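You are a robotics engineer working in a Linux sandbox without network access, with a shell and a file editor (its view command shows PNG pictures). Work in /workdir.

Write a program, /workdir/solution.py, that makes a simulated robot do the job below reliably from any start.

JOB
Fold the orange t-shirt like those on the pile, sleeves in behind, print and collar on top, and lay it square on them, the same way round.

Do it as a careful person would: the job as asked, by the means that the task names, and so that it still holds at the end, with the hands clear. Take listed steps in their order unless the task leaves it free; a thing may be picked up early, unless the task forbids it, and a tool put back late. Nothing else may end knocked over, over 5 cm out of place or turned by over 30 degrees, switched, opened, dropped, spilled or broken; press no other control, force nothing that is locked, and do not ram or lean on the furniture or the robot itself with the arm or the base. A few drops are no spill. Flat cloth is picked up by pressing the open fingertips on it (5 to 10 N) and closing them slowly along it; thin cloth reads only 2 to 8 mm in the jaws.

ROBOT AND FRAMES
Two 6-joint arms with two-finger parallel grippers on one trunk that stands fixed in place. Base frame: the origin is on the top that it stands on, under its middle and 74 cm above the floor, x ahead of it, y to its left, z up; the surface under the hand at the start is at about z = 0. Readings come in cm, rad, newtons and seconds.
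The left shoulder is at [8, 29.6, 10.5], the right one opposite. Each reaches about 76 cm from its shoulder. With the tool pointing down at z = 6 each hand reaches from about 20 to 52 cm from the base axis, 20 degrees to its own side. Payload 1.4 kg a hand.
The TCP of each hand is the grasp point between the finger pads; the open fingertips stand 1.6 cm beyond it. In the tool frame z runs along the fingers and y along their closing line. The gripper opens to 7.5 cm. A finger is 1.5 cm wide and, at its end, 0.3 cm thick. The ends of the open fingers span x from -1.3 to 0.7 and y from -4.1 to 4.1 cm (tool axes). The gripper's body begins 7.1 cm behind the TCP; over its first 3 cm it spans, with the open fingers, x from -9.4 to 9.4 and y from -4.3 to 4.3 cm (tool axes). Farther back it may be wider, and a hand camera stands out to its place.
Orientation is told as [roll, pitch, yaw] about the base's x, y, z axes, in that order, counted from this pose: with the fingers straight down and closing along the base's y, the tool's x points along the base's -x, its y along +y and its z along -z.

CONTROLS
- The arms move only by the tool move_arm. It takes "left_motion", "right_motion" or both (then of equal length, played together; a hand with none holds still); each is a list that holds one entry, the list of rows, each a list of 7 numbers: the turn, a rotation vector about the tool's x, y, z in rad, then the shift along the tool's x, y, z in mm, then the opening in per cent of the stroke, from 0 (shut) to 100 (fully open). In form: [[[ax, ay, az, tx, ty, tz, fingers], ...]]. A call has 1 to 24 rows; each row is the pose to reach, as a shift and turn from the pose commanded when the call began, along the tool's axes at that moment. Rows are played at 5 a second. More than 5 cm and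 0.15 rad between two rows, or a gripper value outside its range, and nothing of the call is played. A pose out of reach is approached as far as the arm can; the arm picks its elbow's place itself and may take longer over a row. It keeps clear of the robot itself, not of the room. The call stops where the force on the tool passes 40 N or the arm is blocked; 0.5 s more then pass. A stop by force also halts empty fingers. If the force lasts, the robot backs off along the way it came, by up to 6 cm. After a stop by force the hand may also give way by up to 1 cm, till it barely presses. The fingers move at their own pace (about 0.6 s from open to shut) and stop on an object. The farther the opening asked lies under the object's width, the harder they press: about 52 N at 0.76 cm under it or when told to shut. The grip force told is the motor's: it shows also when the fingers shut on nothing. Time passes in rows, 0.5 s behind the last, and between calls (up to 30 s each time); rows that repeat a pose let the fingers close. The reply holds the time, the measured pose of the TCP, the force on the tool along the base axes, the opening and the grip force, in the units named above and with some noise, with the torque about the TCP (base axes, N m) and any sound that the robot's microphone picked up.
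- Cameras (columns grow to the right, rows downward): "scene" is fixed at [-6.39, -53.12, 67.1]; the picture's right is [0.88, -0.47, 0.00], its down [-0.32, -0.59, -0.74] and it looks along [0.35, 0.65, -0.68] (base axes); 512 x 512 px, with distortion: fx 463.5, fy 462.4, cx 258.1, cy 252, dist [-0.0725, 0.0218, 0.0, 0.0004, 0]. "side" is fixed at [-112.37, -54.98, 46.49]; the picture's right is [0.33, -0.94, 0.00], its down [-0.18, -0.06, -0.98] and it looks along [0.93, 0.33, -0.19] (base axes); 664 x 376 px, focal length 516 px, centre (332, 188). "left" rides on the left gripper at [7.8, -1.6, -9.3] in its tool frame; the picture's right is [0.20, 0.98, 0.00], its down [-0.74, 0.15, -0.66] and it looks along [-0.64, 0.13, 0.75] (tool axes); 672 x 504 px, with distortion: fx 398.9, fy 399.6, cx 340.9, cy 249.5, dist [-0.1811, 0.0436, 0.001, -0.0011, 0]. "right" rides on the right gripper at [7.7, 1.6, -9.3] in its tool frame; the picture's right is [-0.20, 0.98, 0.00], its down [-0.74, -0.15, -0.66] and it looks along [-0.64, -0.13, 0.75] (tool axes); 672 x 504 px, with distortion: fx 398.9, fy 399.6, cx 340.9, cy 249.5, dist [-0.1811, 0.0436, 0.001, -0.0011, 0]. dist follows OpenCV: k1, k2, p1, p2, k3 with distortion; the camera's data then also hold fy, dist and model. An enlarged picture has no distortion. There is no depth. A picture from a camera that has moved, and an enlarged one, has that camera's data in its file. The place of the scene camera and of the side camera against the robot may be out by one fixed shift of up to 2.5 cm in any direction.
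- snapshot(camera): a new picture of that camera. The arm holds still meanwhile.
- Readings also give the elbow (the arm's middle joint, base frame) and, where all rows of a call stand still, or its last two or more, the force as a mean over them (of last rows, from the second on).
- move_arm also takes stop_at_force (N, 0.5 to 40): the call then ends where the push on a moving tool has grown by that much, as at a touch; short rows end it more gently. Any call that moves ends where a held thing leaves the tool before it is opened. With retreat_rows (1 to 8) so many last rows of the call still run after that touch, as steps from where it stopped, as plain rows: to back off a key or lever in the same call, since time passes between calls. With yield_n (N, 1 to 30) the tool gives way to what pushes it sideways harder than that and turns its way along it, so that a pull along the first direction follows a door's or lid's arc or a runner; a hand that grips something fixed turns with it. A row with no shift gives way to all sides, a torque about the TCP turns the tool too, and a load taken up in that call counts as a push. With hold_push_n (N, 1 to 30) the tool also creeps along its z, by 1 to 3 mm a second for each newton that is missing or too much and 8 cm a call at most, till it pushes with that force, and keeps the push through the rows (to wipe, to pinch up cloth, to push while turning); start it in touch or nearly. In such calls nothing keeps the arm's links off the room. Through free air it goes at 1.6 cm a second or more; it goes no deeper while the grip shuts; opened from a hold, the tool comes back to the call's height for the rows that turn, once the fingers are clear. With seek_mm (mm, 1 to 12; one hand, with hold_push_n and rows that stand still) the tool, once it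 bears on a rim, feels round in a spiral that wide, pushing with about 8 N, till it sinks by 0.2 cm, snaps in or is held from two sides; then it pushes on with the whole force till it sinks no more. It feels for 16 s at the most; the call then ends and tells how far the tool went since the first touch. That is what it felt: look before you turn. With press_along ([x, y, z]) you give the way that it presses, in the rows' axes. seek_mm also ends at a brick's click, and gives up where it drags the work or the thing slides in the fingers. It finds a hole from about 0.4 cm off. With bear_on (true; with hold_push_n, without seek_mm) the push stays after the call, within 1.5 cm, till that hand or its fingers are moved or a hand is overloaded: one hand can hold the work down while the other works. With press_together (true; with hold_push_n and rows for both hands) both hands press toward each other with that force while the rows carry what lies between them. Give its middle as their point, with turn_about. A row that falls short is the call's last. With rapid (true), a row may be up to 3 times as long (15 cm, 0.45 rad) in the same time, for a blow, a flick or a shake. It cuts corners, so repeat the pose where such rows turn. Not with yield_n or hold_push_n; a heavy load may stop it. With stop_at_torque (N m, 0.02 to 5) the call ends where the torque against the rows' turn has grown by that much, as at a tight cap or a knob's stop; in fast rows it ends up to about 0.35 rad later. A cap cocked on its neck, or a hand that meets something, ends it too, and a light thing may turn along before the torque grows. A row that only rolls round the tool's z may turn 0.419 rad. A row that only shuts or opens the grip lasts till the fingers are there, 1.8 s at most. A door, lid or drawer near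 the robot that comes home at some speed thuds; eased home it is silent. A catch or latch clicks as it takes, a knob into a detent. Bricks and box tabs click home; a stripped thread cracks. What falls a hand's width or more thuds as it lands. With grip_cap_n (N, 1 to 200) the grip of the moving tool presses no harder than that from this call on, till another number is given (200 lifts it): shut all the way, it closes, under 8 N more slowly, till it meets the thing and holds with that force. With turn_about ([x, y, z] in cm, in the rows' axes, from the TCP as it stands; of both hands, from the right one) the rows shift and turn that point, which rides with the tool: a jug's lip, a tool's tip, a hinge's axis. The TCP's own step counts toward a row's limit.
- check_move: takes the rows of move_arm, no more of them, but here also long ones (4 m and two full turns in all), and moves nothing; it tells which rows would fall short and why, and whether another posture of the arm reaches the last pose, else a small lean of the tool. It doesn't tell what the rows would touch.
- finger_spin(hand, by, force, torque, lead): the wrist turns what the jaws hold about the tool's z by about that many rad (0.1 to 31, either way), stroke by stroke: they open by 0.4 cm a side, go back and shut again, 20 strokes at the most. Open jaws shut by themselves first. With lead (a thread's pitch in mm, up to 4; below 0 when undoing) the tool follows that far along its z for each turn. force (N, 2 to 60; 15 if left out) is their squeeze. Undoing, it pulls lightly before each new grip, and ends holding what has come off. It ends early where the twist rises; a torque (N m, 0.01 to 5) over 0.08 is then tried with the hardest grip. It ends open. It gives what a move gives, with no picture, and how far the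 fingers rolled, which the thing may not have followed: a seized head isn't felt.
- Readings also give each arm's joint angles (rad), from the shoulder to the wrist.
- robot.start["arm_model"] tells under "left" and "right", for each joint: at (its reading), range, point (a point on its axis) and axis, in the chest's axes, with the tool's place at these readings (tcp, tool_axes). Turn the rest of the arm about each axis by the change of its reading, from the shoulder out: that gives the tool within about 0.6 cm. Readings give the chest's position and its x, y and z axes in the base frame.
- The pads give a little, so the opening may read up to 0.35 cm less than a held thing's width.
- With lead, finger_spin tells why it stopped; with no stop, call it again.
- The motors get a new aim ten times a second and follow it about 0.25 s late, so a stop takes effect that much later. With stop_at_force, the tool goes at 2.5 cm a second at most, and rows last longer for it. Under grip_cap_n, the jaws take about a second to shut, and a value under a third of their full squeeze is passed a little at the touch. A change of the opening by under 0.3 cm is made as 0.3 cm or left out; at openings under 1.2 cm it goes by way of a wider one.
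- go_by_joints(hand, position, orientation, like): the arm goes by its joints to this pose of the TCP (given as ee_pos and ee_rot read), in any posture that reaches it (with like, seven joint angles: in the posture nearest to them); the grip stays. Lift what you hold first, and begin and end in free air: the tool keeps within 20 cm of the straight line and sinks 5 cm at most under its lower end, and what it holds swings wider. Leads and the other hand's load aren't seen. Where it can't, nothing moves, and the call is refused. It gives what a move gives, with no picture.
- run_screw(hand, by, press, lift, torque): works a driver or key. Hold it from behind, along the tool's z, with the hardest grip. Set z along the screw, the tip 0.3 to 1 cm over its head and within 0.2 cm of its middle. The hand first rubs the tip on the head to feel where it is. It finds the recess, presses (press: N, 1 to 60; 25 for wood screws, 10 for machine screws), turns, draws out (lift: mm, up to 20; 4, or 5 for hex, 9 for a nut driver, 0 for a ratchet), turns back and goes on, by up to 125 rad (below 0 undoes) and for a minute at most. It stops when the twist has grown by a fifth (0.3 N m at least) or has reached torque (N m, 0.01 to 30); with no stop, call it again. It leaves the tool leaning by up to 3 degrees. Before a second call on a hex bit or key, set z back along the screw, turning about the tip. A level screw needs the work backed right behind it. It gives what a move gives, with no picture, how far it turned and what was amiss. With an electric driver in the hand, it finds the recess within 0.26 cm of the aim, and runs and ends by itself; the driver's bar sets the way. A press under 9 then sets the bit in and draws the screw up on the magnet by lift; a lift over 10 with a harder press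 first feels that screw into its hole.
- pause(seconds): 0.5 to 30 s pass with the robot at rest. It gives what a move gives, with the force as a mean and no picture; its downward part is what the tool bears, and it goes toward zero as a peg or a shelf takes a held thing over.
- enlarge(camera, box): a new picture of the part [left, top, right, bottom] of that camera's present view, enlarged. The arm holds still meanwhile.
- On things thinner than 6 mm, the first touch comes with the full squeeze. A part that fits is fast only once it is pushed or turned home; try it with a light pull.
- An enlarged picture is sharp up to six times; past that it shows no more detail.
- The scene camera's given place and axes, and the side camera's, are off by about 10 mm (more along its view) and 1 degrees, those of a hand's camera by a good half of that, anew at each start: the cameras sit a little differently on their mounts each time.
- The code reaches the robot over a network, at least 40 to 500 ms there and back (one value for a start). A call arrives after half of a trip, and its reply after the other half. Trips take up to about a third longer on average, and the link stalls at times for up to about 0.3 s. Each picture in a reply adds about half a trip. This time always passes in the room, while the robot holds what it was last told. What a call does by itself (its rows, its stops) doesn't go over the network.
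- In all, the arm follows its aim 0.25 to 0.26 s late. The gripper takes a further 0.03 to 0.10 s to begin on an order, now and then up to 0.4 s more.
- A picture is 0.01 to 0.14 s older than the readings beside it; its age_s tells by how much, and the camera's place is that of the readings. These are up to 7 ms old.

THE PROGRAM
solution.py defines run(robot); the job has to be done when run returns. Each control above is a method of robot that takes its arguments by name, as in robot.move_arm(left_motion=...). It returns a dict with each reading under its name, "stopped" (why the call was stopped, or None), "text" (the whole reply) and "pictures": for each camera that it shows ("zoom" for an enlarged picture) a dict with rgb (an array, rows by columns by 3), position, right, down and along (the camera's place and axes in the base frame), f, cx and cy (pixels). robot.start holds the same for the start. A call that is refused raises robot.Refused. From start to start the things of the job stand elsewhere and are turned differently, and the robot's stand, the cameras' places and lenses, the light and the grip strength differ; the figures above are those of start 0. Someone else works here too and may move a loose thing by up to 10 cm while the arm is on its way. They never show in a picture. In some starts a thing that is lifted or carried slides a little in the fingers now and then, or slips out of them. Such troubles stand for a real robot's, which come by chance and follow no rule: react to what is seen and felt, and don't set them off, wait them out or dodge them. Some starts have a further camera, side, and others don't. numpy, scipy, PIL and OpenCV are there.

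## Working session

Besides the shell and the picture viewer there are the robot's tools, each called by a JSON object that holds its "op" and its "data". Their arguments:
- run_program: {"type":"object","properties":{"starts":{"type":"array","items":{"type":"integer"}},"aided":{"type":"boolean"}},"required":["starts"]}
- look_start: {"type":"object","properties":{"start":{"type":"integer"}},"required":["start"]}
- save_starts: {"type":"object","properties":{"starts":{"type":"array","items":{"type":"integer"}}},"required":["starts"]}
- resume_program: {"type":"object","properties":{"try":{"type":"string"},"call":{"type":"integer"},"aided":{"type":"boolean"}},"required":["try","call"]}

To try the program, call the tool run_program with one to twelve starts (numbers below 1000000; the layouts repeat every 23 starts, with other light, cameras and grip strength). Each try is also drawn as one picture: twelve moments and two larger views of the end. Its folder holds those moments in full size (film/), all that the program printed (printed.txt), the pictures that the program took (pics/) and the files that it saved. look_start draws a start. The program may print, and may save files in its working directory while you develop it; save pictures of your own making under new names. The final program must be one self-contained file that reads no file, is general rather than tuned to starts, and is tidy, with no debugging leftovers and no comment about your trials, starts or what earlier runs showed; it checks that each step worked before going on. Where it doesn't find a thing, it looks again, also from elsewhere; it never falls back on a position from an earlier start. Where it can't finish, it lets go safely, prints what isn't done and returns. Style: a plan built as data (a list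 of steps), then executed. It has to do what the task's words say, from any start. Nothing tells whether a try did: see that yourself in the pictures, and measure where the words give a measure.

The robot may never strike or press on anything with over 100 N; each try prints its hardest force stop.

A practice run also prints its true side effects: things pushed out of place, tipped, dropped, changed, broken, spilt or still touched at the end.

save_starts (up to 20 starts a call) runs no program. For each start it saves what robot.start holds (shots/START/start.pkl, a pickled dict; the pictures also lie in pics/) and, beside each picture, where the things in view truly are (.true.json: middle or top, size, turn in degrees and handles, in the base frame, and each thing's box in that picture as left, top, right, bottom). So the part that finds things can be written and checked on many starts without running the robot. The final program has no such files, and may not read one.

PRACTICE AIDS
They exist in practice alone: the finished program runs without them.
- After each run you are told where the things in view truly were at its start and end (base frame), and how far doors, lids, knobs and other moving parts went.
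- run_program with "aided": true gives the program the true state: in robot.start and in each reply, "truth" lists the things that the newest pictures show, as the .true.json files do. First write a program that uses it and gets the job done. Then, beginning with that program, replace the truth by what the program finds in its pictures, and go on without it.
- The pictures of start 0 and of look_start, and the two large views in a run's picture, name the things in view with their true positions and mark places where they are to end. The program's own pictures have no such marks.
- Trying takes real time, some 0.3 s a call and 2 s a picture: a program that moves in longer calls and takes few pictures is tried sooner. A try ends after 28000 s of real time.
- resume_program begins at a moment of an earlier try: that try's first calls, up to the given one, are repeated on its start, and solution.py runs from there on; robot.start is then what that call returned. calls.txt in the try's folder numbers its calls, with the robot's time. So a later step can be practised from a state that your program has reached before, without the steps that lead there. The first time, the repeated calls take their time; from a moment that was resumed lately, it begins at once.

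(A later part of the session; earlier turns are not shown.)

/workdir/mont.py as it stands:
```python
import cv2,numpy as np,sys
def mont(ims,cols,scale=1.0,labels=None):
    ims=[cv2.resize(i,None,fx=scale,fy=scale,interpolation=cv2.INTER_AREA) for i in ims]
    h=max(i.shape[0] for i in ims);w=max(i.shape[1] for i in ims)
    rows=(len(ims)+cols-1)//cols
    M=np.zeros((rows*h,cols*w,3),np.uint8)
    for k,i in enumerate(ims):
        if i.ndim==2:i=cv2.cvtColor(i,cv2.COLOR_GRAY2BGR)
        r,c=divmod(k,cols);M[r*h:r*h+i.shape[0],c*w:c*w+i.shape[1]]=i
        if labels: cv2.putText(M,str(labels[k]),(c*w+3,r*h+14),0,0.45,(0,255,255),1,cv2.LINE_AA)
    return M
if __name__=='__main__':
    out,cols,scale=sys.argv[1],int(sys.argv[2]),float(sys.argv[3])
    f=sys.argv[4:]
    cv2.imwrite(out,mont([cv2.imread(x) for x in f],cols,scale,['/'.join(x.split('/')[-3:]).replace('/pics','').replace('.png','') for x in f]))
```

```bash
cd /workdir; cat src/p3_pictures.py src/p4_survey.py src/p6_shape.py
```

```text
# ---------------------------------------------------------------- pictures

def gripper_outline(hand):
    """Where the open gripper stands in its camera's picture, in units of the focal length."""
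    outline = np.array([[-0.30, -0.23], [-0.19, -0.21], [-0.31, 0.46], [0.13, 0.40], [0.19, -0.11],
                        [0.33, -0.13], [0.72, 0.36], [0.86, 0.70], [0.86, 1.3], [-0.90, 1.3],
                        [-0.95, 0.33], [-0.50, -0.03]])
    return outline * [SIDE[hand], 1.0]


def inside(polygon, points):
    """Which of the points lie in a polygon."""
    result = np.zeros(points.shape[:-1], bool)
    x, y = points[..., 0], points[..., 1]
    for (x0, y0), (x1, y1) in zip(polygon, np.roll(polygon, 1, 0)):
        if y0 != y1:
            result ^= ((y0 > y) != (y1 > y)) & (x < x0 + (y - y0) * (x1 - x0) / (y1 - y0))
    return result


def disc(radius):
    return cv2.getStructuringElement(cv2.MORPH_ELLIPSE, (2 * int(radius) + 1,) * 2)


def grown(mask, radius):
    return cv2.dilate(mask.astype(np.uint8), disc(radius)) > 0


def shrunk(mask, radius):
    return cv2.erode(mask.astype(np.uint8), disc(radius)) > 0


def blobs(mask, smallest):
    """The connected parts of a mask that have so many cells, the largest first."""
    labels, _ = ndimage.label(mask)
    sizes = np.bincount(labels.ravel())[1:]
    return [labels == index + 1 for index in np.argsort(-sizes) if sizes[index] >= smallest]


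class Grid:
    """A square of cells on the table: rows along x, columns along y."""

    def __init__(self, centre, radius, cell):
        self.cell, self.corner = cell, np.asarray(centre, float)[:2] - radius
        steps = np.arange(0, 2 * radius, cell)
        self.points = self.corner + np.stack(np.meshgrid(steps, steps, indexing="ij"), -1)

    def read(self, field, points):
        places = np.moveaxis((np.asarray(points)[..., :2] - self.corner) / self.cell, -1, 0)
        return ndimage.map_coordinates(field, places.reshape(2, -1), order=1,
                                       mode="nearest").reshape(places.shape[1:])


class View:
    """A picture, where it was taken from, and what in it is cloth and what is robot."""

    def __init__(self, picture, camera, joints):
        self.rgb, self.camera, self.joints = picture["rgb"], camera, joints
        self.place = np.array(picture["position"], float)
        self.frame = np.stack([picture["right"], picture["down"], picture["along"]], 1)
        self.focal = np.array([picture["f"], picture.get("fy", picture["f"])])
        self.middle = np.array([picture["cx"], picture["cy"]])
        self.lens = np.array(picture.get("dist", np.zeros(5)), float)

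    def straighten(self, pixels):
        """Pixels as directions in the camera's axes, at a depth of one."""
        bent = flat = (pixels - self.middle) / self.focal
        for _ in range(12):
            flat = flat + bent - self.bend(flat)
        return at_height(flat, 1.0)

    def bend(self, flat):
        square = np.minimum((flat ** 2).sum(-1, keepdims=True), 3.0)
        k1, k2, p1, p2 = self.lens[:4]
        return flat * (1 + k1 * square + k2 * square ** 2 + 2 * (flat @ [p2, p1])[..., None]) + square * [p2, p1]

    def pixels(self, points):
        seen = (points - self.place) @ self.frame
        return self.bend(seen[..., :2] / np.maximum(seen[..., 2:], 1e-2)) * self.focal + self.middle

    def rays(self, pixels):
        return unit(self.straighten(pixels)) @ self.frame.T

    def sort_pixels(self, balls, radii):
        """Tell cloth, table and wall apart, leaving out the robot, which is given as balls."""
        rows, columns = self.rgb.shape[:2]
        flat = self.straighten(np.stack(np.meshgrid(np.arange(1.5, columns, 4), np.arange(1.5, rows, 4)), -1))
        rays, toward = unit(flat) @ self.frame.T, balls - self.place

        def full(mask):
            return cv2.resize(mask.astype(np.uint8), (columns, rows), interpolation=cv2.INTER_NEAREST) > 0

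        robot = full((rays @ toward.T > np.sqrt(np.maximum((toward ** 2).sum(1) - radii ** 2, 1.0))).any(-1))
        red, green, blue = np.moveaxis(cv2.GaussianBlur(self.rgb.astype(np.float32), (0, 0), 1.0) + 2, -1, 0)
        orange = (red > 1.55 * green) & (red > 1.9 * blue) & (red > blue + 22)
        light = np.percentile(green[~orange][::7], 85) if (~orange).any() else 255.0
        if self.camera in HANDS:
            fingers = inside(gripper_outline(self.camera), flat[..., :2])
            fingers = full(shrunk(fingers, 7)) | grown(full(grown(fingers, 8)) & (red < np.where(orange, 0.25, 0.55) * light), 4)
            robot, orange = robot | fingers, orange & ~fingers
        self.cloth = grown(shrunk(orange, 1), 1)
        self.clear = ~robot | self.cloth
        self.green, self.warmth = green, np.log(np.sqrt(red * green) / blue)

    def from_above(self, image, grid, height=0.0):
        """An image of this picture's size as it falls on a level plane."""
        pixels = np.clip(self.pixels(at_height(grid.points, height)), -9, 9999).astype(np.float32)
        return cv2.remap(image.astype(np.float32), pixels, None, cv2.INTER_LINEAR)

    def steepness(self, grid):
        """How far this view can be trusted for each cell: the more, the steeper and nearer it is."""
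        distance = np.linalg.norm(at_height(grid.points, 0.0) - self.place, axis=-1)
        return (self.place[2] / distance) ** 4 * 50 / distance


# ---------------------------------------------------------------- what the pictures tell of the room

def best_line(points, votes, angles):
    """The line, as (normal, offset), that has the largest sum of votes beyond it, and that sum."""
    best = (None, 0.0)
    for normal in heading(angles):
        along = points @ normal
        beyond = np.bincount((2 * np.maximum(along, 0)).astype(int), votes, 40)[::-1].cumsum()[::-1]
        index = 8 + beyond[8:].argmax()
        if beyond[index] > best[1]:
            best = (normal, index / 2), beyond[index]
    return best


def find_table(views):
    """The wall, which is of a warmer colour than the table, and the table's other edges."""
    grid = Grid((15, 0), 90, 1.0)
    table, wall, seen = np.zeros((3,) + grid.points.shape[:2])
    home = np.linalg.norm(grid.points - [18, -8], axis=-1) < 42
    for camera in {view.camera for view in views}:
        weight, green, warmth = np.swapaxes([
            [(view.from_above(view.clear & ~grown(ndimage.binary_fill_holes(view.cloth), 12), grid) > 0.9)
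             * view.steepness(grid) ** 0.4, view.from_above(view.green, grid), view.from_above(view.warmth, grid)]
            for view in views if view.camera == camera], 0, 1)
        sample = home & (weight > 0)
        if sample.sum() > 20:
            bright = green > 0.55 * np.percentile(green[sample], 70)
            warm = np.clip((warmth - np.percentile(warmth[sample & bright], 30) - 0.05) / 0.06, 0, 1)
            table += (weight * bright * (1 - warm)).sum(0)
            wall += (weight * bright * warm).sum(0)
            seen += weight.sum(0)
    known = (seen > 0) & (np.linalg.norm(grid.points - [15, 0], axis=-1) < 90)
    points, table, wall, seen = grid.points[known], table[known], wall[known], seen[known]
    line, support = best_line(points, wall - table, np.radians(np.arange(-120, 121)))
    if support < 30:
        return [], []
    edges = [best_line(points, (seen - 2 * table) * (points @ line[0] < line[1]),
                       bearing(line[0]) + np.radians(turn + np.arange(-2, 3))) for turn in (90, 180, 270)]
    return [line], [edge for edge, support in edges if support > 15]


def skew(v):
    return np.cross(v[..., None, :], -np.eye(3))


def feature_tracks(views):
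    """Spots of the scene that three or more views show: their directions by spot and view."""
    sift, equalize = cv2.SIFT_create(900, contrastThreshold=0.02), cv2.createCLAHE(2.0, (4, 4))
    spots = []
    for view in views:
        grey = equalize.apply(cv2.GaussianBlur(np.ascontiguousarray(view.rgb[..., 0]), (0, 0), 0.8))
        keys, codes = sift.detectAndCompute(grey, (grown(view.cloth, 12) & shrunk(view.clear, 6)).astype(np.uint8))
        pixels = np.array([key.pt for key in keys]).reshape(-1, 2)
        codes = np.zeros((0, 128)) if codes is None else np.sqrt(codes / codes.sum(1, keepdims=True))
        rays = view.rays(pixels)
        spots.append((view.straighten(pixels)[:, :2], codes,
                      view.place + rays * (3.0 - view.place[2]) / np.minimum(rays[:, 2:], -0.01)))
    pairs = []
    for (i, (flat, codes, ground)), (j, (flat_j, codes_j, ground_j)) in itertools.combinations(enumerate(spots), 2):
        if min(len(flat), len(flat_j)) < 10:
            continue
        unlike = np.sqrt(np.abs(2 - 2 * codes @ codes_j.T))
        unlike[np.linalg.norm(ground[:, None] - ground_j, axis=-1) > 10] = 1.0
        mate, nearest = unlike.argmin(1), np.partition(unlike, 1, axis=1)
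        own = np.flatnonzero((nearest[:, 0] < np.minimum(0.85 * nearest[:, 1], 0.45))
                             & (unlike.argmin(0)[mate] == np.arange(len(mate))))
        if len(own) >= 10:
            agree = cv2.findHomography(flat[own], flat_j[mate[own]], cv2.RANSAC, 0.025)[1].ravel() > 0
            if agree.sum() >= 9:
                pairs.append([((i, a), (j, mate[a])) for a in own[agree]])
    tracks = {}
    for first, second in itertools.chain(*sorted(pairs, key=len, reverse=True)):
        track, other = (tracks.setdefault(key, dict([key])) for key in (first, second))
        if not track.keys() & other.keys():
            track.update(other)
            tracks.update(dict.fromkeys(other.items(), track))
    tracks = [track for track in {id(track): track for track in tracks.values()}.values() if len(track) > 2]
    directions, seen = np.zeros((len(tracks), len(views), 2)), np.zeros((len(tracks), len(views)), bool)
    points = np.zeros((len(tracks), 3))
    for row, track in enumerate(tracks):
        for i, a in track.items():
            directions[row, i], seen[row, i] = spots[i][0][a], True
            points[row] += spots[i][2][a] / len(track)
    return directions, seen, points


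ERROR_SPREAD = np.array([0.02, 0.008, 0.008, 0.045, 0.035, 0.035, 0.55, 0.35, 0.55, 0.007, 0.007, 0.007])
VIEW_SPREAD = np.array([0.1, 0.1, 0.1, 0.003, 0.003, 0.003])


def find_errors(views):
    """Bundle adjustment: for each hand, by how much its joints and its camera's mount are misread.

    Also tells how ill the views fit that: about one if all is well."""
    directions, seen, points = feature_tracks(views)
    if len(points) < 20:
        return dict.fromkeys(HANDS, np.zeros(12)), np.inf
    effect = np.zeros((len(views), 6, 2, 12))
    for index, view in enumerate(views):
        joints, columns = view.joints[view.camera], effect[index, :, HANDS.index(view.camera)]
        position, axes = pose_of(view.camera, joints)
        positions, turned = pose_of(view.camera, joints + 1e-4 * np.eye(6))
        turns = Rotation.from_matrix(turned @ axes.T).as_rotvec()
        columns[:, :6] = np.c_[positions - position + np.cross(turns, view.place - position), turns].T / 1e-4
        columns[:3, 6:9] = columns[3:, 9:] = axes
    effect, variance = effect.reshape(-1, 24), np.tile(ERROR_SPREAD, 2) ** 2
    prior = np.linalg.inv(effect * variance @ effect.T + np.diag(np.tile(VIEW_SPREAD, len(views)) ** 2))
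    shifts = np.zeros((len(views), 6))
    for noise in np.geomspace(0.08, 0.003, 22):
        frames = Rotation.from_rotvec(shifts[:, 3:]).as_matrix() @ [view.frame for view in views]
        toward = points[:, None] - [view.place for view in views] - shifts[:, :3]
        local = np.einsum("tvi,vij->tvj", toward, frames)
        flat = local[..., :2] / local[..., 2:]
        miss = flat - directions
        weight = seen / np.sqrt(noise ** 2 + (miss ** 2).sum(-1))
        by_point = np.swapaxes(frames[..., :2] - frames[..., 2:] * flat[:, :, None], -1, -2)
        by_point *= (weight / local[..., 2])[..., None, None]
        by_view = np.concatenate([-by_point, by_point @ skew(toward)], -1)
        miss *= weight[..., None]
        inverse = np.linalg.inv(np.einsum("tvki,tvkj->tij", by_point, by_point) + 0.01 * np.eye(3))
        link = np.einsum("tvki,tvkj->tvij", by_view, by_point).reshape(len(points), -1, 3)
        pull = np.einsum("tvki,tvk->ti", by_point, miss)
        matrix = (linalg.block_diag(*np.einsum("tvki,tvkj->vij", by_view, by_view))
                  - np.tensordot(link @ inverse, link, ([0, 2], [0, 2])))
        slope = np.einsum("tvki,tvk->vi", by_view, miss).ravel() - np.einsum("tij,tj->i", link @ inverse, pull)
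        step = -np.linalg.solve(matrix + prior, slope + prior @ shifts.ravel())
        shifts += step.reshape(-1, 6)
        points -= np.clip(np.einsum("tij,tj->ti", inverse, pull + step @ link), -3, 3)
    errors = variance * (effect.T @ prior @ shifts.ravel())
    fitted = (seen & (np.linalg.norm(flat - directions, axis=-1) < 0.006)).sum(0) >= 12
    if min(sum(fit for fit, view in zip(fitted, views) if view.camera == hand) for hand in HANDS) < 4:
        return dict(zip(HANDS, errors.reshape(2, 12))), np.inf
    return dict(zip(HANDS, errors.reshape(2, 12))), shifts.ravel() @ prior @ shifts.ravel() / (4 * fitted.sum())


# ---------------------------------------------------------------- the shirt's shape
# Points of the shirt are given as (out from its middle line, up from its hem).

HEM_CORNER, ARMPIT, CUFF_END, SLEEVE_END, NECK = np.array(
    [[16.5, 0.0], [16.5, 28.3], [20.6, 27.2], [26.6, 36.0], [5.5, 47.0]])
HALF_PATTERN = np.array([[0.0, 0.0], HEM_CORNER, ARMPIT, CUFF_END, SLEEVE_END, [15.5, 42.6], NECK, [0.0, 46.2]])


def along_edges(corners):
    """Points a cm apart along an open polygon, and its outward normals there."""
    points, normals = [], []
    for start, end in zip(corners, corners[1:]):
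        count = round(np.linalg.norm(end - start))
        points += [start + (end - start) * (step + 0.5) / count for step in range(count)]
        normals += [unit(end - start)[::-1] * [1, -1]] * count
    return np.array(points), np.array(normals)


PATTERN, PATTERN_NORMALS = (np.concatenate([half, half[::-1] * [-1, 1]]) for half in along_edges(HALF_PATTERN))


class Placement:
    """Where the shirt's own axes lie on the table; `sense` tells on which side "out" is."""

    def __init__(self, origin, collar, sense):
        self.origin, self.collar, self.sense = np.asarray(origin, float), collar, sense
        self.axes = np.stack([heading(collar - sense * np.pi / 2), heading(collar)], -2)

    def on_table(self, points):
        points = np.asarray(points, float)
        return (self.origin[..., None, :] if points.ndim > 1 else self.origin) + points @ self.axes

    def on_shirt(self, points):
        return (points[..., :2] - self.origin) @ self.axes.T


def agreement(shirt, placement, chosen, tolerance):
    """How well the chosen points of the pattern lie on the shirt's rim: 0 to 1 for each."""
    grid = shirt.grid
    cells = np.clip(np.rint((placement.on_table(PATTERN[chosen]) - grid.corner) / grid.cell), 0, len(shirt.depth) - 1)
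    cells = tuple(np.moveaxis(cells.astype(int), -1, 0))
    facing = (shirt.outward[cells] * (PATTERN_NORMALS[chosen] @ placement.axes)).sum(-1)
    return np.exp(-0.5 * (shirt.depth[cells] / tolerance) ** 2) * np.maximum(facing, 0) ** 3


def fit_pattern(shirt, weights, tolerance=1.3):
    """The placements in which the weighted part of the pattern fits the rim, as (score, placement)."""
    chosen = weights > 0
    pivot, random = np.average(PATTERN, 0, weights), np.random.default_rng(0)

    def placed(poses):
        turned = Placement(np.zeros(2), poses[..., 2], poses[..., 3]).on_table(pivot)
        return Placement(poses[..., :2] - turned, poses[..., 2], poses[..., 3])

    def score(poses, tolerance):
        return agreement(shirt, placed(poses), chosen, tolerance) @ weights[chosen] / weights.sum()

    rim = shirt.rim[::int(1.3 / shirt.grid.cell)]
    poses = np.concatenate([np.c_[rim + Placement((0, 0), collar, sense).on_table(pivot - anchor),
                                  np.tile([collar, sense], (len(rim), 1))]
                            for anchor in (HEM_CORNER, ARMPIT) for sense in (1, -1)
                            for collar in np.radians(np.arange(-180, 180, 6))])
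    poses, fits = poses[np.argsort(-score(poses, 2.0))[:400]], []
    while len(poses) and len(fits) < 6:
        best = poses[0]
        poses = poses[(np.linalg.norm(poses[:, :2] - best[:2], axis=1) + 20 * np.abs(wrap(poses[:, 2] - best[2])) > 8)
                      | (poses[:, 3] != best[3])]
        for spread in np.geomspace(1.2, 0.08, 9):
            tries = best + spread * random.normal(size=(100, 4)) * [1, 1, 0.06, 0] * (np.arange(100) > 0)[:, None]
            best = tries[score(tries, tolerance).argmax()]
        fits.append((score(best, tolerance), placed(best)))
    return sorted(fits, key=lambda fit: -fit[0])


SIDE_WEIGHTS = (PATTERN[:, 0] > 8.0) * np.where(PATTERN[:, 0] > 16.6, 1.5, 1.0)
```

```bash
cd /workdir; cat src/p5_eyes.py; cat runs/012_start2/dev.txt | cut -c1-200 | sed -n 20,75p; ls runs/012_start2 runs/012_start2/pics | head -100
```

```text
def cloth_map(views, grid, height):
    """How surely each cell is cloth (0 to 1), and which cells any of the views shows."""
    cloth, seen = np.zeros((2,) + grid.points.shape[:2])
    for view in views:
        weight = view.steepness(grid) * (view.from_above(shrunk(view.clear, 2), grid, height) > 0.99)
        cloth += weight * view.from_above(view.cloth, grid, height)
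        seen += weight
    return cloth / np.maximum(seen, 1e-9), seen > 0.03


class Pile:
    """The folded shirts: their middle, the bearing of their collars, their size and height."""

    def __init__(self, centre, collar, size, top):
        self.centre, self.collar, self.size, self.top = centre, collar, size, top
        self.axes = heading(np.array([collar - np.pi / 2, collar]))

    def distance(self, points):
        beyond = np.abs((points - self.centre) @ self.axes.T) - self.size / 2
        return np.linalg.norm(np.maximum(beyond, 0), axis=-1) + np.minimum(beyond.max(-1), 0)


def find_pile(views, grid, top=4.0):
    """The rectangle of cloth that bears the round print, with the lettering at its folded end."""
    cloth, seen = cloth_map(views, grid, top - 1.0)
    solid = ndimage.binary_fill_holes(shrunk(grown(cloth > 0.5, 1.5 / grid.cell), 1.5 / grid.cell))
    for core in blobs(shrunk(solid, 6 / grid.cell), 20 / grid.cell ** 2):
        mask = solid & grown(core, 8 / grid.cell)
        points = grid.points[mask]
        axes = heading(np.radians(np.arange(0, 180, 0.5)))
        low, high = np.percentile(points @ axes.T, [2, 98], axis=0)
        first = ((high - low)[:180] * (high - low)[180:]).argmin()
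        sides = [first, first + 180]
        centre, size = (low + high)[sides] / 2 @ axes[sides], (high - low)[sides] / 0.96
        prints = blobs(shrunk(mask, 0.8 / grid.cell) & seen & (cloth < 0.5), 0.5 / grid.cell ** 2)
        if (mask.sum() * grid.cell ** 2 < 0.88 * size.prod() or len(prints) < 2
                or prints[0].sum() * grid.cell ** 2 < 25 or seen[grown(mask, 1 / grid.cell) & ~mask].mean() < 0.85):
            continue
        turns = bearing(axes[first]) + np.arange(4) * np.pi / 2
        quarter = (heading(turns) @ (grid.points[np.any(prints[1:], 0)].mean(0) - centre)).argmin()
        return Pile(centre, wrap(turns[quarter]), size if quarter % 2 else size[::-1],
                    print_height(views, grid.points[prints[0]].mean(0), top))
    return None


def print_height(views, middle, guess):
    """The height at which the views agree best on the print around a point."""
    grid, heights, scores = Grid(middle, 6, 0.3), guess + np.arange(-3, 6, 0.2), []
    views = [view for view in views if view.from_above(view.clear, grid, guess).mean() > 0.97]
    if len(views) < 2 or np.ptp([unit(view.place - at_height(middle, guess)) for view in views], axis=0).max() < 0.25:
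        return guess
    for height in heights:
        scores.append(np.var([view.from_above(view.cloth, grid, height) for view in views], axis=0).mean())
    return heights[np.argmin(scores)]


class Outline:
    """The loose shirt as seen from above."""

    def __init__(self, views, grid, pile):
        self.views, self.grid = views, grid
        cloth, seen = cloth_map(views, grid, 0.4)
        if pile:
            cloth *= pile.distance(grid.points) > 1.5
        nearest = ndimage.distance_transform_edt(~seen, return_indices=True)
        cloth = (cloth[tuple(nearest[1])] > 0.5) & (nearest[0] * grid.cell < 6)
        parts = blobs(ndimage.binary_fill_holes(grown(shrunk(cloth, 1), 1)), 150 / grid.cell ** 2)
        if not parts:
            raise Failure("the shirt is not to be seen")
        self.mask = parts[0]
        self.print = self.mask & seen & ~cloth
        self.area, self.centre = self.mask.sum() * grid.cell ** 2, grid.points[self.mask].mean(0)
        self.depth = grid.cell * (ndimage.distance_transform_edt(self.mask)
                                  - ndimage.distance_transform_edt(~self.mask))
        self.outward = -unit(np.stack(np.gradient(ndimage.gaussian_filter(self.depth, 0.6 / grid.cell)), -1) + 1e-9)
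        rim = max(cv2.findContours(self.mask.astype(np.uint8), cv2.RETR_EXTERNAL, cv2.CHAIN_APPROX_NONE)[0], key=len)
        self.rim = grid.points[rim[:, 0, 1], rim[:, 0, 0]]
        self.unseen = self.rim[~shrunk(seen, 2)[rim[:, 0, 1], rim[:, 0, 0]]]

    def inward(self, point, radius=5.0):
        """The way from a point of the rim into the cloth."""
        points = self.grid.points[self.mask]
        distance = np.linalg.norm(points - point, axis=1)
        return unit(points[distance < distance.min() + radius].mean(0) - point)


def ring(centre, radius):
    around = heading(np.arange(12) * np.pi / 6)
    return centre + radius * np.concatenate([around, 0.5 * around[::2]])


class Eyes:
    """Points the hands' cameras and takes pictures."""

    def __init__(self, robot, arms):
        self.robot, self.arms = robot, arms
        self.mount, self.stations = {}, {}
        self.mount_error = dict.fromkeys(HANDS, np.zeros(6))
        for hand in HANDS:
            view = View(robot.start["pictures"][hand], hand, None)
            position, axes = arms.read_pose(hand)
            self.mount[hand] = axes.T @ (view.place - position), axes.T @ view.frame
            joints = arms.random.uniform([-2.45, -0.7, 0.6, 0.0, -1.2, -1.95], [2.45, 1.0, 2.4, 1.44, 1.2, 1.95], (90000, 6))
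            place, frame = self.camera_at(hand, joints)
            good = (SIDE[hand] * joints[:, 0] > -1.45) & (frame[:, 2, 2] < -0.6) & (pose_of(hand, joints)[0][:, 2] > 15)
            self.stations[hand] = joints[good], place[good], frame[good]

    def camera_at(self, hand, joints):
        position, axes = pose_of(hand, joints)
        error = self.mount_error[hand]
        return (position + axes @ (self.mount[hand][0] + error[:3]),
                axes @ Rotation.from_rotvec(error[3:]).as_matrix() @ self.mount[hand][1])

    def take(self, cameras):
        """Views from cameras, once the arms have come to rest."""
        self.arms.reading = self.robot.pause(seconds=0.6)
        return [self.view_from(camera) for camera in cameras]

    def view_from(self, camera):
        joints = {hand: self.arms.measured_joints(hand) for hand in HANDS}
        view = View(self.robot.snapshot(camera=camera)["pictures"][camera], camera, joints)
        if camera in HANDS:
            axes = view.frame @ self.mount[camera][1].T
            joints[camera] = (joints_for(camera, view.place - axes @ self.mount[camera][0], axes)[0]
                              + self.arms.misread[camera])
            view.place, view.frame = self.camera_at(camera, joints[camera])
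        own = {hand: len(HAND_BALLS) if hand == camera else 0 for hand in HANDS}
        view.sort_pixels(np.concatenate([balls_of(hand, joints[hand])[own[hand]:] for hand in HANDS] + [TRUNK_BALLS[:, :3]]),
                         np.concatenate([RADII[own[hand]:] + 1.0 for hand in HANDS] + [TRUNK_BALLS[:, 3]]))
        return view

    def correct(self, errors, views):
        """Allow for the errors that were found, from now on and in views taken before."""
        for hand, error in errors.items():
            self.arms.misread[hand] = self.arms.misread[hand] + error[:6]
            self.arms.joints[hand] = self.arms.joints[hand] + error[:6]
            self.mount_error[hand] = self.mount_error[hand] + error[6:]
            for view in views:
                view.joints[hand] = view.joints[hand] + error[:6]
                if view.camera == hand:
                    view.place, view.frame = self.camera_at(hand, view.joints[hand])

    def viewpoints(self, hand, points, distance, weights=None, other=None):
        """Joint angles from which a camera sees points steeply and past the robot, the best first.

        With them come their costs and the points that are hidden from each."""
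        joints, place, frame = self.stations[hand]
        points = at_height(points, 0.0)
        weights = np.ones(len(points)) if weights is None else weights
        toward = np.average(points, 0, weights) - place
        ray = unit(toward)
        cost = (4.0 * (1 + ray[:, 2]) + 2.0 * (np.linalg.norm(toward, axis=1) / distance - 1) ** 2
                + 0.05 * np.linalg.norm((joints - self.arms.joints[hand]) * TRAVEL_WEIGHTS, axis=1)
                + 9.0 * ((ray * frame[:, :, 2]).sum(1) < 0.85))
        best = np.argsort(cost)[:1200]
        joints, place, frame, cost = joints[best], place[best], frame[best], cost[best]
        seen = (points - place[:, None]) @ frame
        seen = seen[..., :2] / np.maximum(seen[..., 2:], 1e-3)
        balls = balls_of(hand, joints)
        hidden = (inside(gripper_outline(hand), seen) | (np.abs(seen) > [0.88, 0.62]).any(-1)
                  | shaded(place, points, balls[:, -8:], RADII[-8:])
                  | shaded(place, points, TRUNK_BALLS[:, :3], TRUNK_BALLS[:, 3] - 1.5))
        if other is not None:
            others = balls_of(OTHER[hand], other)
            hidden |= shaded(place, points, others, RADII)
            cost += (np.maximum(5.0 - gap(balls, RADII, others, RADII), 0)
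                     + 3.0 * shaded(self.camera_at(OTHER[hand], other)[0], points, balls, RADII).mean(1))
        cost += 3.0 * np.average(hidden, 1, weights) + self.arms.room.crowding(balls, 10.0, 2.5)
        order = np.argsort(cost)
        return joints[order], cost[order], hidden[order]

    def visit(self, hand, joints, points):
        """Take a picture from joint angles, with the other arm out of the way."""
        self.arms.make_way(OTHER[hand], np.concatenate([balls_of(hand, joints), at_height(points, 15.0)]),
                           np.concatenate([RADII + 3.0, np.zeros(len(points))]))
        self.arms.travel({hand: joints}, {hand: STROKE})
        return self.take([hand])[0]

    def look_at(self, hand, points, distance=42.0):
        return self.visit(hand, self.viewpoints(hand, points, distance)[0][0], points)

    def look_around(self, hand, points, count, distance=38.0):
        """Pictures of the same points from postures that differ as much as they can."""
        joints, cost, _ = self.viewpoints(hand, points, distance)
        chosen = [joints[0]]
        while len(chosen) < count:
            apart = np.linalg.norm((joints[:, None] - chosen) * [1, 1.5, 1.5, 1, 1.5, 0.8], axis=-1).min(1)
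            chosen.append(joints[(cost - np.minimum(apart, 2.0)).argmin()])
        views = []
        while chosen:
            chosen.sort(key=lambda posture: -np.linalg.norm(posture - self.arms.joints[hand]))
            views.append(self.visit(hand, chosen.pop(), points))
        return views

    def overlook(self, points):
        """Pictures from both hands that show points between them."""
        plans = []
        for hand in HANDS:
            joints, cost, hidden = self.viewpoints(hand, points, 50.0)
            apart = np.linalg.norm(balls_of(hand, joints)[..., :2] - ARM_BASE[OTHER[hand]], axis=-1).min(1)
            first = (cost - 0.03 * apart).argmin()
            second, more, _ = self.viewpoints(OTHER[hand], points, 50.0, 0.15 + hidden[first], joints[first])
            plans.append((cost[first] + more[0], {hand: joints[first], OTHER[hand]: second[0]}))
        self.arms.travel(min(plans, key=lambda plan: plan[0])[1], dict.fromkeys(HANDS, STROKE))
        return self.take(HANDS)

    def outline(self, expected):
        """Look at the shirt, expected around some points, till all its rim has been seen."""
        views = []
        for _ in range(3):
            views += self.overlook(expected)
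            shirt = Outline(views, Grid((28, 0), 58, 0.25), self.arms.room.pile)
            if len(shirt.unseen) < 12:
                break
            expected = shirt.unseen[::len(shirt.unseen) // 10]
            expected = np.concatenate([expected + step for step in 3.0 * heading(np.arange(3) * 2.1)])
        return shirt


def shaded(place, points, balls, radii):
    """Which points lie behind balls, seen from a place; either may come as many at once."""
    rays, toward = unit(points - place[..., None, :]), balls - place[..., None, :]
    reach = np.sqrt(np.maximum((toward ** 2).sum(-1) - (radii + 1.5) ** 2, 1.0))
    return (rays @ np.swapaxes(toward, -1, -2) > reach[..., None, :]).any(-1)


def survey(arms, eyes):
    """Find the wall, the table's edges, the errors of the readings, the pile and the shirt."""
    room, grid = arms.room, Grid((15, -5), 75, 0.5)

    def measure_room(margin):
        walls, room.edges = find_table(views)
        room.walls = [(normal, offset - margin) for normal, offset in walls]

    def cloth_patches():
        cloth = cloth_map(views, grid, 3.0)[0] > 0.5
        return [grid.points[part] for part in blobs(cloth & (room.clearance(grid.points) > 0), 40 / grid.cell ** 2)]

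    def nearest_hand(point):
        return min(HANDS, key=lambda hand: np.linalg.norm(point - ARM_BASE[hand]))

    views = eyes.take(("scene",) + HANDS)
    for roll in (-0.6, 0.6):
        arms.play({hand: [np.array([arms.joints[hand][0], -0.35, 1.6, 1.4, 0.0, roll])] for hand in HANDS})
        views += eyes.take(HANDS)
    measure_room(4.0)
    views += eyes.overlook(ring(np.array([20.0, 0.0]), 26.0))
    measure_room(4.0)
    patches = cloth_patches()
    if not patches:
        raise Failure("there is no shirt on the table")
    middle = min((patch.mean(0) for patch in patches), key=lambda point: np.linalg.norm(point - [15, 0]))
    for distance in (38.0, 44.0, 33.0):
        sample = [view for hand in HANDS for view in eyes.look_around(hand, ring(middle, 12.0), 7, distance)]
        errors, misfit = find_errors(sample)
        if misfit < 4.0:
            break
    else:
        raise Failure("the cameras' pictures do not agree")
    views = views[1:] + sample
    eyes.correct(errors, views)
    spots = [middle + [20, 0]] + [base + 30 * way for base in ARM_BASE.values() for way in heading(np.arange(8) * np.pi / 4)]
    while not room.pile:
        measure_room(0.0)
        cloth, seen = cloth_map(views, grid, 3.0)
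        wanted = (room.clearance(grid.points) > 3) * (~seen + 3.0 * (cloth > 0.5) * (np.linalg.norm(grid.points - middle, axis=-1) > 18))
        spots.sort(key=lambda spot: wanted[np.linalg.norm(grid.points - spot, axis=-1) < 18].sum())
        if not spots:
            raise Failure("there is no pile of folded shirts")
        spot = spots.pop()
        near = np.linalg.norm(grid.points - spot, axis=-1) < 25
        spot = np.average(grid.points[near], 0, wanted[near] + 1e-6)
        views += eyes.look_around(nearest_hand(spot), ring(spot, 18.0), 2, 46.0)
        room.pile = find_pile(views, grid)
    measure_room(0.0)
    return middle, views
   T (48,-24,13) (49,-22,47) (49,13,54) (46,3,5) (53,14,28) 0.11 56.1
#17 work snap real=125 
#18 work snap real=129 
#19 work move real=151 t=214.1 L24(9.7,12.8,13.8) e(-0.0,-0.6,-0.1) F(1.4,0.0,3.1) w0.37 R24(15.7,-20.4,6.5) e(0.5,0.7,0.3) F(0.8,-0.5,2.9) w0.3 
#20 work move real=155 t=215.1 L1(8.3,12.8,11.9) e(-0.1,-0.9,-0.1) F(0.7,0.2,2.4) w0.37 R1(14.5,-20.3,4.4) e(0.7,0.9,0.2) F(0.4,-1.3,2.0) w0.3 
   T (43,-26,2) (16,-20,4) (9,13,13) (54,7,0) (29,21,0) 0.85 13.7
#21 work snap real=156 
#22 work move real=167 t=218.4 L10(30.0,12.9,1.2) e(0.1,-0.4,-0.3) F(-7.6,2.9,-0.8) w0.37 R10(21.3,-20.1,1.5) e(0.9,0.7,0.0) F(-7.0,-2.2,1.1) w0.3 
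#23 work snap real=169 
#24 work snap real=172 
#25 work move real=176 t=220.3 L1(30.1,12.7,1.3) e(0.2,-0.6,-0.2) F(-5.2,2.4,-0.7) w2.48 R1(21.4,-20.1,1.4) e(1.0,0.7,-0.1) F(-4.6,-1.2,-0.4) w2.52 
#26 work move real=180 t=221.9 L4(32.0,13.0,9.6) e(0.4,-0.4,-0.6) F(0.1,0.3,-2.7) w2.48 R4(23.7,-19.7,9.9) e(1.1,0.8,-0.1) F(-0.8,-1.7,-2.6) w2.52 
#27 look1 move real=181 t=225.0 L10(38.9,3.3,38.3) e(0.5,-0.3,-0.2) F(5.5,-0.8,5.9) w7.47 R10(24.0,-12.0,41.5) e(-0.6,-0.1,1.0) F(-2.4,2.6,-4.2) w7.51 
#28 look1 paus real=182 t=226.3 
#29 look1 snap real=183 
#30 look1 snap real=184 
#31 look1 move real=185 t=229.4 L5(41.9,14.1,33.2) e(0.3,-0.2,-0.6) F(6.0,1.8,5.0) w7.47 R5(41.4,3.2,32.1) e(0.1,0.3,0.6) F(-5.7,-1.4,-7.7) w7.51 
#32 look1 paus real=186 t=230.8 
#33 look1 snap real=186 
#34 look1 snap real=187 
   T (43,-26,2) (23,-22,1) (32,13,2) (54,7,0) (29,21,0) 0.73 3.2
   area 1329.0
fit 0.7944804055608006 [ 24.61642229 -24.72054773] 1.4878331174944799 1.0
#35 work move real=190 t=235.1 R8(30.0,-19.3,24.9) e(0.4,0.7,1.0) F(1.6,2.1,4.3) w7.51 
#36 work move real=192 t=238.7 L14(51.0,7.6,8.3) e(0.1,-0.3,-0.6) F(-8.2,2.4,-5.1) w4.0 
#37 work move real=192 t=239.8 L2(51.5,7.6,4.5) e(-0.0,0.0,0.5) F(0.1,-0.5,2.9) w4.0 
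#38 work move real=193 t=240.8 L1(51.9,7.4,4.1) e(0.4,-0.2,0.1) F(-2.3,0.2,2.5) w4.0 
#39 work move real=195 t=242.3 L4(51.7,7.6,0.1) e(1.4,-0.7,1.9) F(3.2,-1.4,10.5) w4.0 
#40 work snap real=197 
#41 work move real=203 t=244.9 L7(51.1,6.9,0.1) e(2.7,-1.6,2.7) F(4.7,-0.6,9.6) w0.33 
#42 work move real=207 t=246.1 L2(50.8,6.8,1.6) e(0.6,-0.7,-0.3) F(-3.8,1.7,-2.4) w0.33 
#43 work snap real=209 
#44 work move real=221 t=249.8 L13(26.4,9.3,1.1) e(0.1,-0.1,-0.1) F(0.7,0.4,4.6) w0.33 
#45 work snap real=222 
#46 work move real=227 t=251.4 L1(26.8,9.3,1.3) e(0.5,-0.2,0.1) F(-0.6,1.3,5.7) w2.52 
#47 work move real=232 t=252.9 L4(23.6,8.5,8.7) e(0.0,-0.9,-0.7) F(1.9,0.8,-3.5) w2.52 
#48 look2 move real=237 t=256.1 L11(37.6,6.4,32.2) e(0.6,0.1,-1.3) F(-6.5,-0.8,-5.9) w7.51 R11(29.5,-0.8,38.3) e(-0.0,-0.1,0.8) F(-3.8,-2.3,-6.8) w7.51 
#49 look2 paus real=237 t=257.5 
#50 look2 snap real=238 
#51 look2 snap real=239 
#52 look2 move real=240 t=260.0 L3(44.7,4.8,37.5) e(-0.0,-0.2,-0.2) F(-6.8,2.1,-5.9) w7.51 R3(38.6,-3.0,38.8) e(-0.1,0.8,2.4) F(-3.5,-2.7,-8.2) w7.51 
#53 look2 paus real=241 t=261.4 
#54 look2 snap real=241 
#55 look2 snap real=242 
   T (36,-27,1) (23,-22,1) (32,14,1) (28,9,3) (29,21,0) 0.54 3.7
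   area 979.125
#56 work move real=244 t=264.9 L8(31.8,24.1,23.8) e(0.7,-0.8,-0.0) F(2.4,0.0,4.6) w7.51 
#57 work move real=245 t=268.0 R11(41.1,-24.5,9.8) e(0.7,0.4,0.9) F(0.7,1.2,2.4) w4.03 
#58 work move real=246 t=269.1 R2(41.8,-24.5,5.0) e(0.7,0.3,1.0) F(-0.4,-0.1,2.4) w4.03 
#59 work move real=246 t=270.1 R1(41.6,-24.6,4.2) e(0.5,0.2,0.2) F(0.1,0.9,3.0) w4.03 
#60 work move real=247 t=271.6 R4(41.1,-24.7,-0.1) e(0.4,-0.1,0.7) F(2.2,2.4,8.4) w4.03 
#61 work snap real=248 
#62 work move real=249 t=274.2 R7(40.2,-24.2,-0.1) e(1.1,0.2,1.1) F(5.4,0.5,10.1) w0.0 
#63 work move real=250 t=275.2 R1(40.2,-24.4,0.8) e(0.3,0.2,-1.1) F(0.4,0.0,-3.0) w0.0 
#64 work snap real=250 
Traceback (most recent call last):
runs/012_start2:
cal.pkl
calls.txt
dev.txt
film
film.png
log.pkl
pics
printed.txt
solution.py
top0.png
top1.png
top2.png

runs/012_start2/pics:
163_left.json
163_left.png
164_right.json
164_right.png
170_right.json
170_right.png
171_left.json
171_left.png
174_right.json
174_right.png
175_left.json
175_left.png
179_scene.json
179_scene.png
180_side.json
180_side.png
183_scene.json
183_scene.png
185_left.json
185_left.png
186_right.json
186_right.png
191_left.json
191_left.png
192_right.json
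192_right.png
196_left.json
196_left.png
197_right.json
197_right.png
204_left.json
204_left.png
207_left.json
207_left.png
209_left.json
209_left.png
215_left.json
215_left.png
216_right.json
216_right.png
219_left.json
219_left.png
220_right.json
220_right.png
227_right.json
227_right.png
230_right.json
230_right.png
```

View /workdir/start0/pics/000_scene.png

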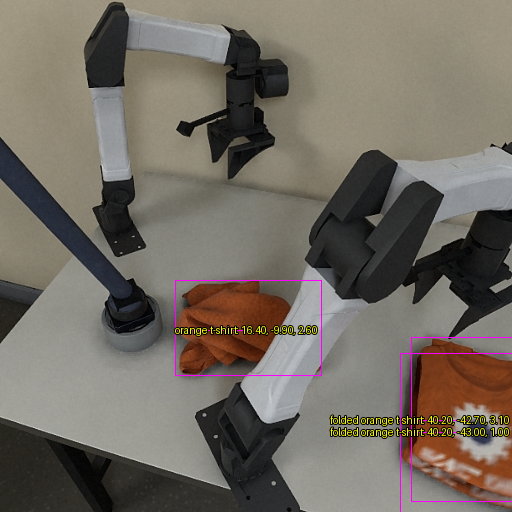

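```bash
cd /workdir; python3 mont.py v/a.png 3 1 runs/012_start2/top0.png runs/012_start2/top1.png runs/012_start2/top2.png; sed -n 160,170p runs/012_start2/calls.txt; cat dry.py fake.py; cat runs/012_start2/printed.txt
```

```text
160 226.7 s snapshot
161 227.1 s snapshot
162 229.4 s move_arm
163 230.8 s pause
164 231.0 s snapshot
165 231.4 s snapshot
166 235.1 s move_arm
167 238.7 s move_arm
168 239.8 s move_arm
169 240.8 s move_arm
170 242.3 s move_arm
import fake,solution as S,numpy as np,os,time,lg,sys,copy,pickle
rb=fake.Fake(2)
L=lg.load('/workdir/runs/'+sys.argv[1]); pics=rb.start['pictures']; rb.start=dict(L[int(sys.argv[2])][2]); rb.start['pictures']=pics
o=pickle.load(open('/workdir/cache/009_start2_look3.pkl','rb')); rb.start['truth']=[o['truth']]; rb.st=copy.copy(rb.start)
res=S.restore
def restore(*a):
    arms,eyes=res(*a); rb.c=dict(arms.command); return arms,eyes
S.restore=restore
n=[0]; V=int(sys.argv[3])
def cm(views,grid,h):
    q=S.Placement((27,-22),np.pi/2,-1).on_shirt(grid.points); m=S.inside(S.PATTERN,q)&(q[...,0]<10.5); st=m&(q[...,0]>-10.5)
    M=[o['mask'],m]+[st]*(1+V)+[st&((q[...,1]>23)==V)]; n[0]+=1
    return 1.0*M[n[0]-1],np.ones(m.shape,bool)
S.cloth_map=cm
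t=time.time();S.run(rb);print(time.time()-t)
# kinematic stand-in robot for dry runs
import pickle,numpy as np,copy,json
from scipy.spatial.transform import Rotation as Rot
import solution as S
class Fake:
    class Refused(Exception): pass
    def __init__(s,start):
        s.start=pickle.load(open(f'/workdir/shots/{start}/start.pkl','rb'))
        s.start['truth']=json.load(open(f'/workdir/shots/{start}/pics/000_scene.true.json'))['things']
        s.st=copy.copy(s.start); s.c={h:(np.array(s.st[h+'_ee_pos']),Rot.from_euler('xyz',s.st[h+'_ee_rot']).as_matrix()@S.TOOL_DOWN) for h in S.HANDS}
    def move_arm(s,**k):
        m=3 if k.get('rapid') else 1
        for h in S.HANDS:
            if h+'_motion' in k:
                p,R=q0=s.c[h]
                for i,r in enumerate(k[h+'_motion'][0]):
                    q=(p+R@np.array(r[3:6])/10,R@Rot.from_rotvec(r[:3]).as_matrix())
                    if S.joints_for(h,*q)[1]<-0.02: print('!!!! unreachable',h,i,q[0],S.joints_for(h,*q))
                    if np.linalg.norm(q[0]-q0[0])>5*m or S.angle_between(q[1],q0[1])>0.15*m: print('!!!! too long',np.linalg.norm(q[0]-q0[0]),S.angle_between(q[1],q0[1]))
                    q0=q
                s.c[h]=q;n=i+1; s.st[h+'_width']=max(0.3,round(r[6]*.075,2))
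                s.st[h+'_ee_pos']=list(q[0].round(2));s.st[h+'_ee_rot']=list(Rot.from_matrix(q[1]@S.TOOL_DOWN).as_euler('xyz'))
        s.st['t']+=n*.2+.5
        return copy.copy(s.st)
    def snapshot(s,camera): return {**s.st,'pictures':{camera:s.st['pictures'][camera]}}
    def pause(s,seconds): return s.st
    def check_move(s,**k): return {'text':'ok'}
    def go_by_joints(s,**k): return s.st
failed
```

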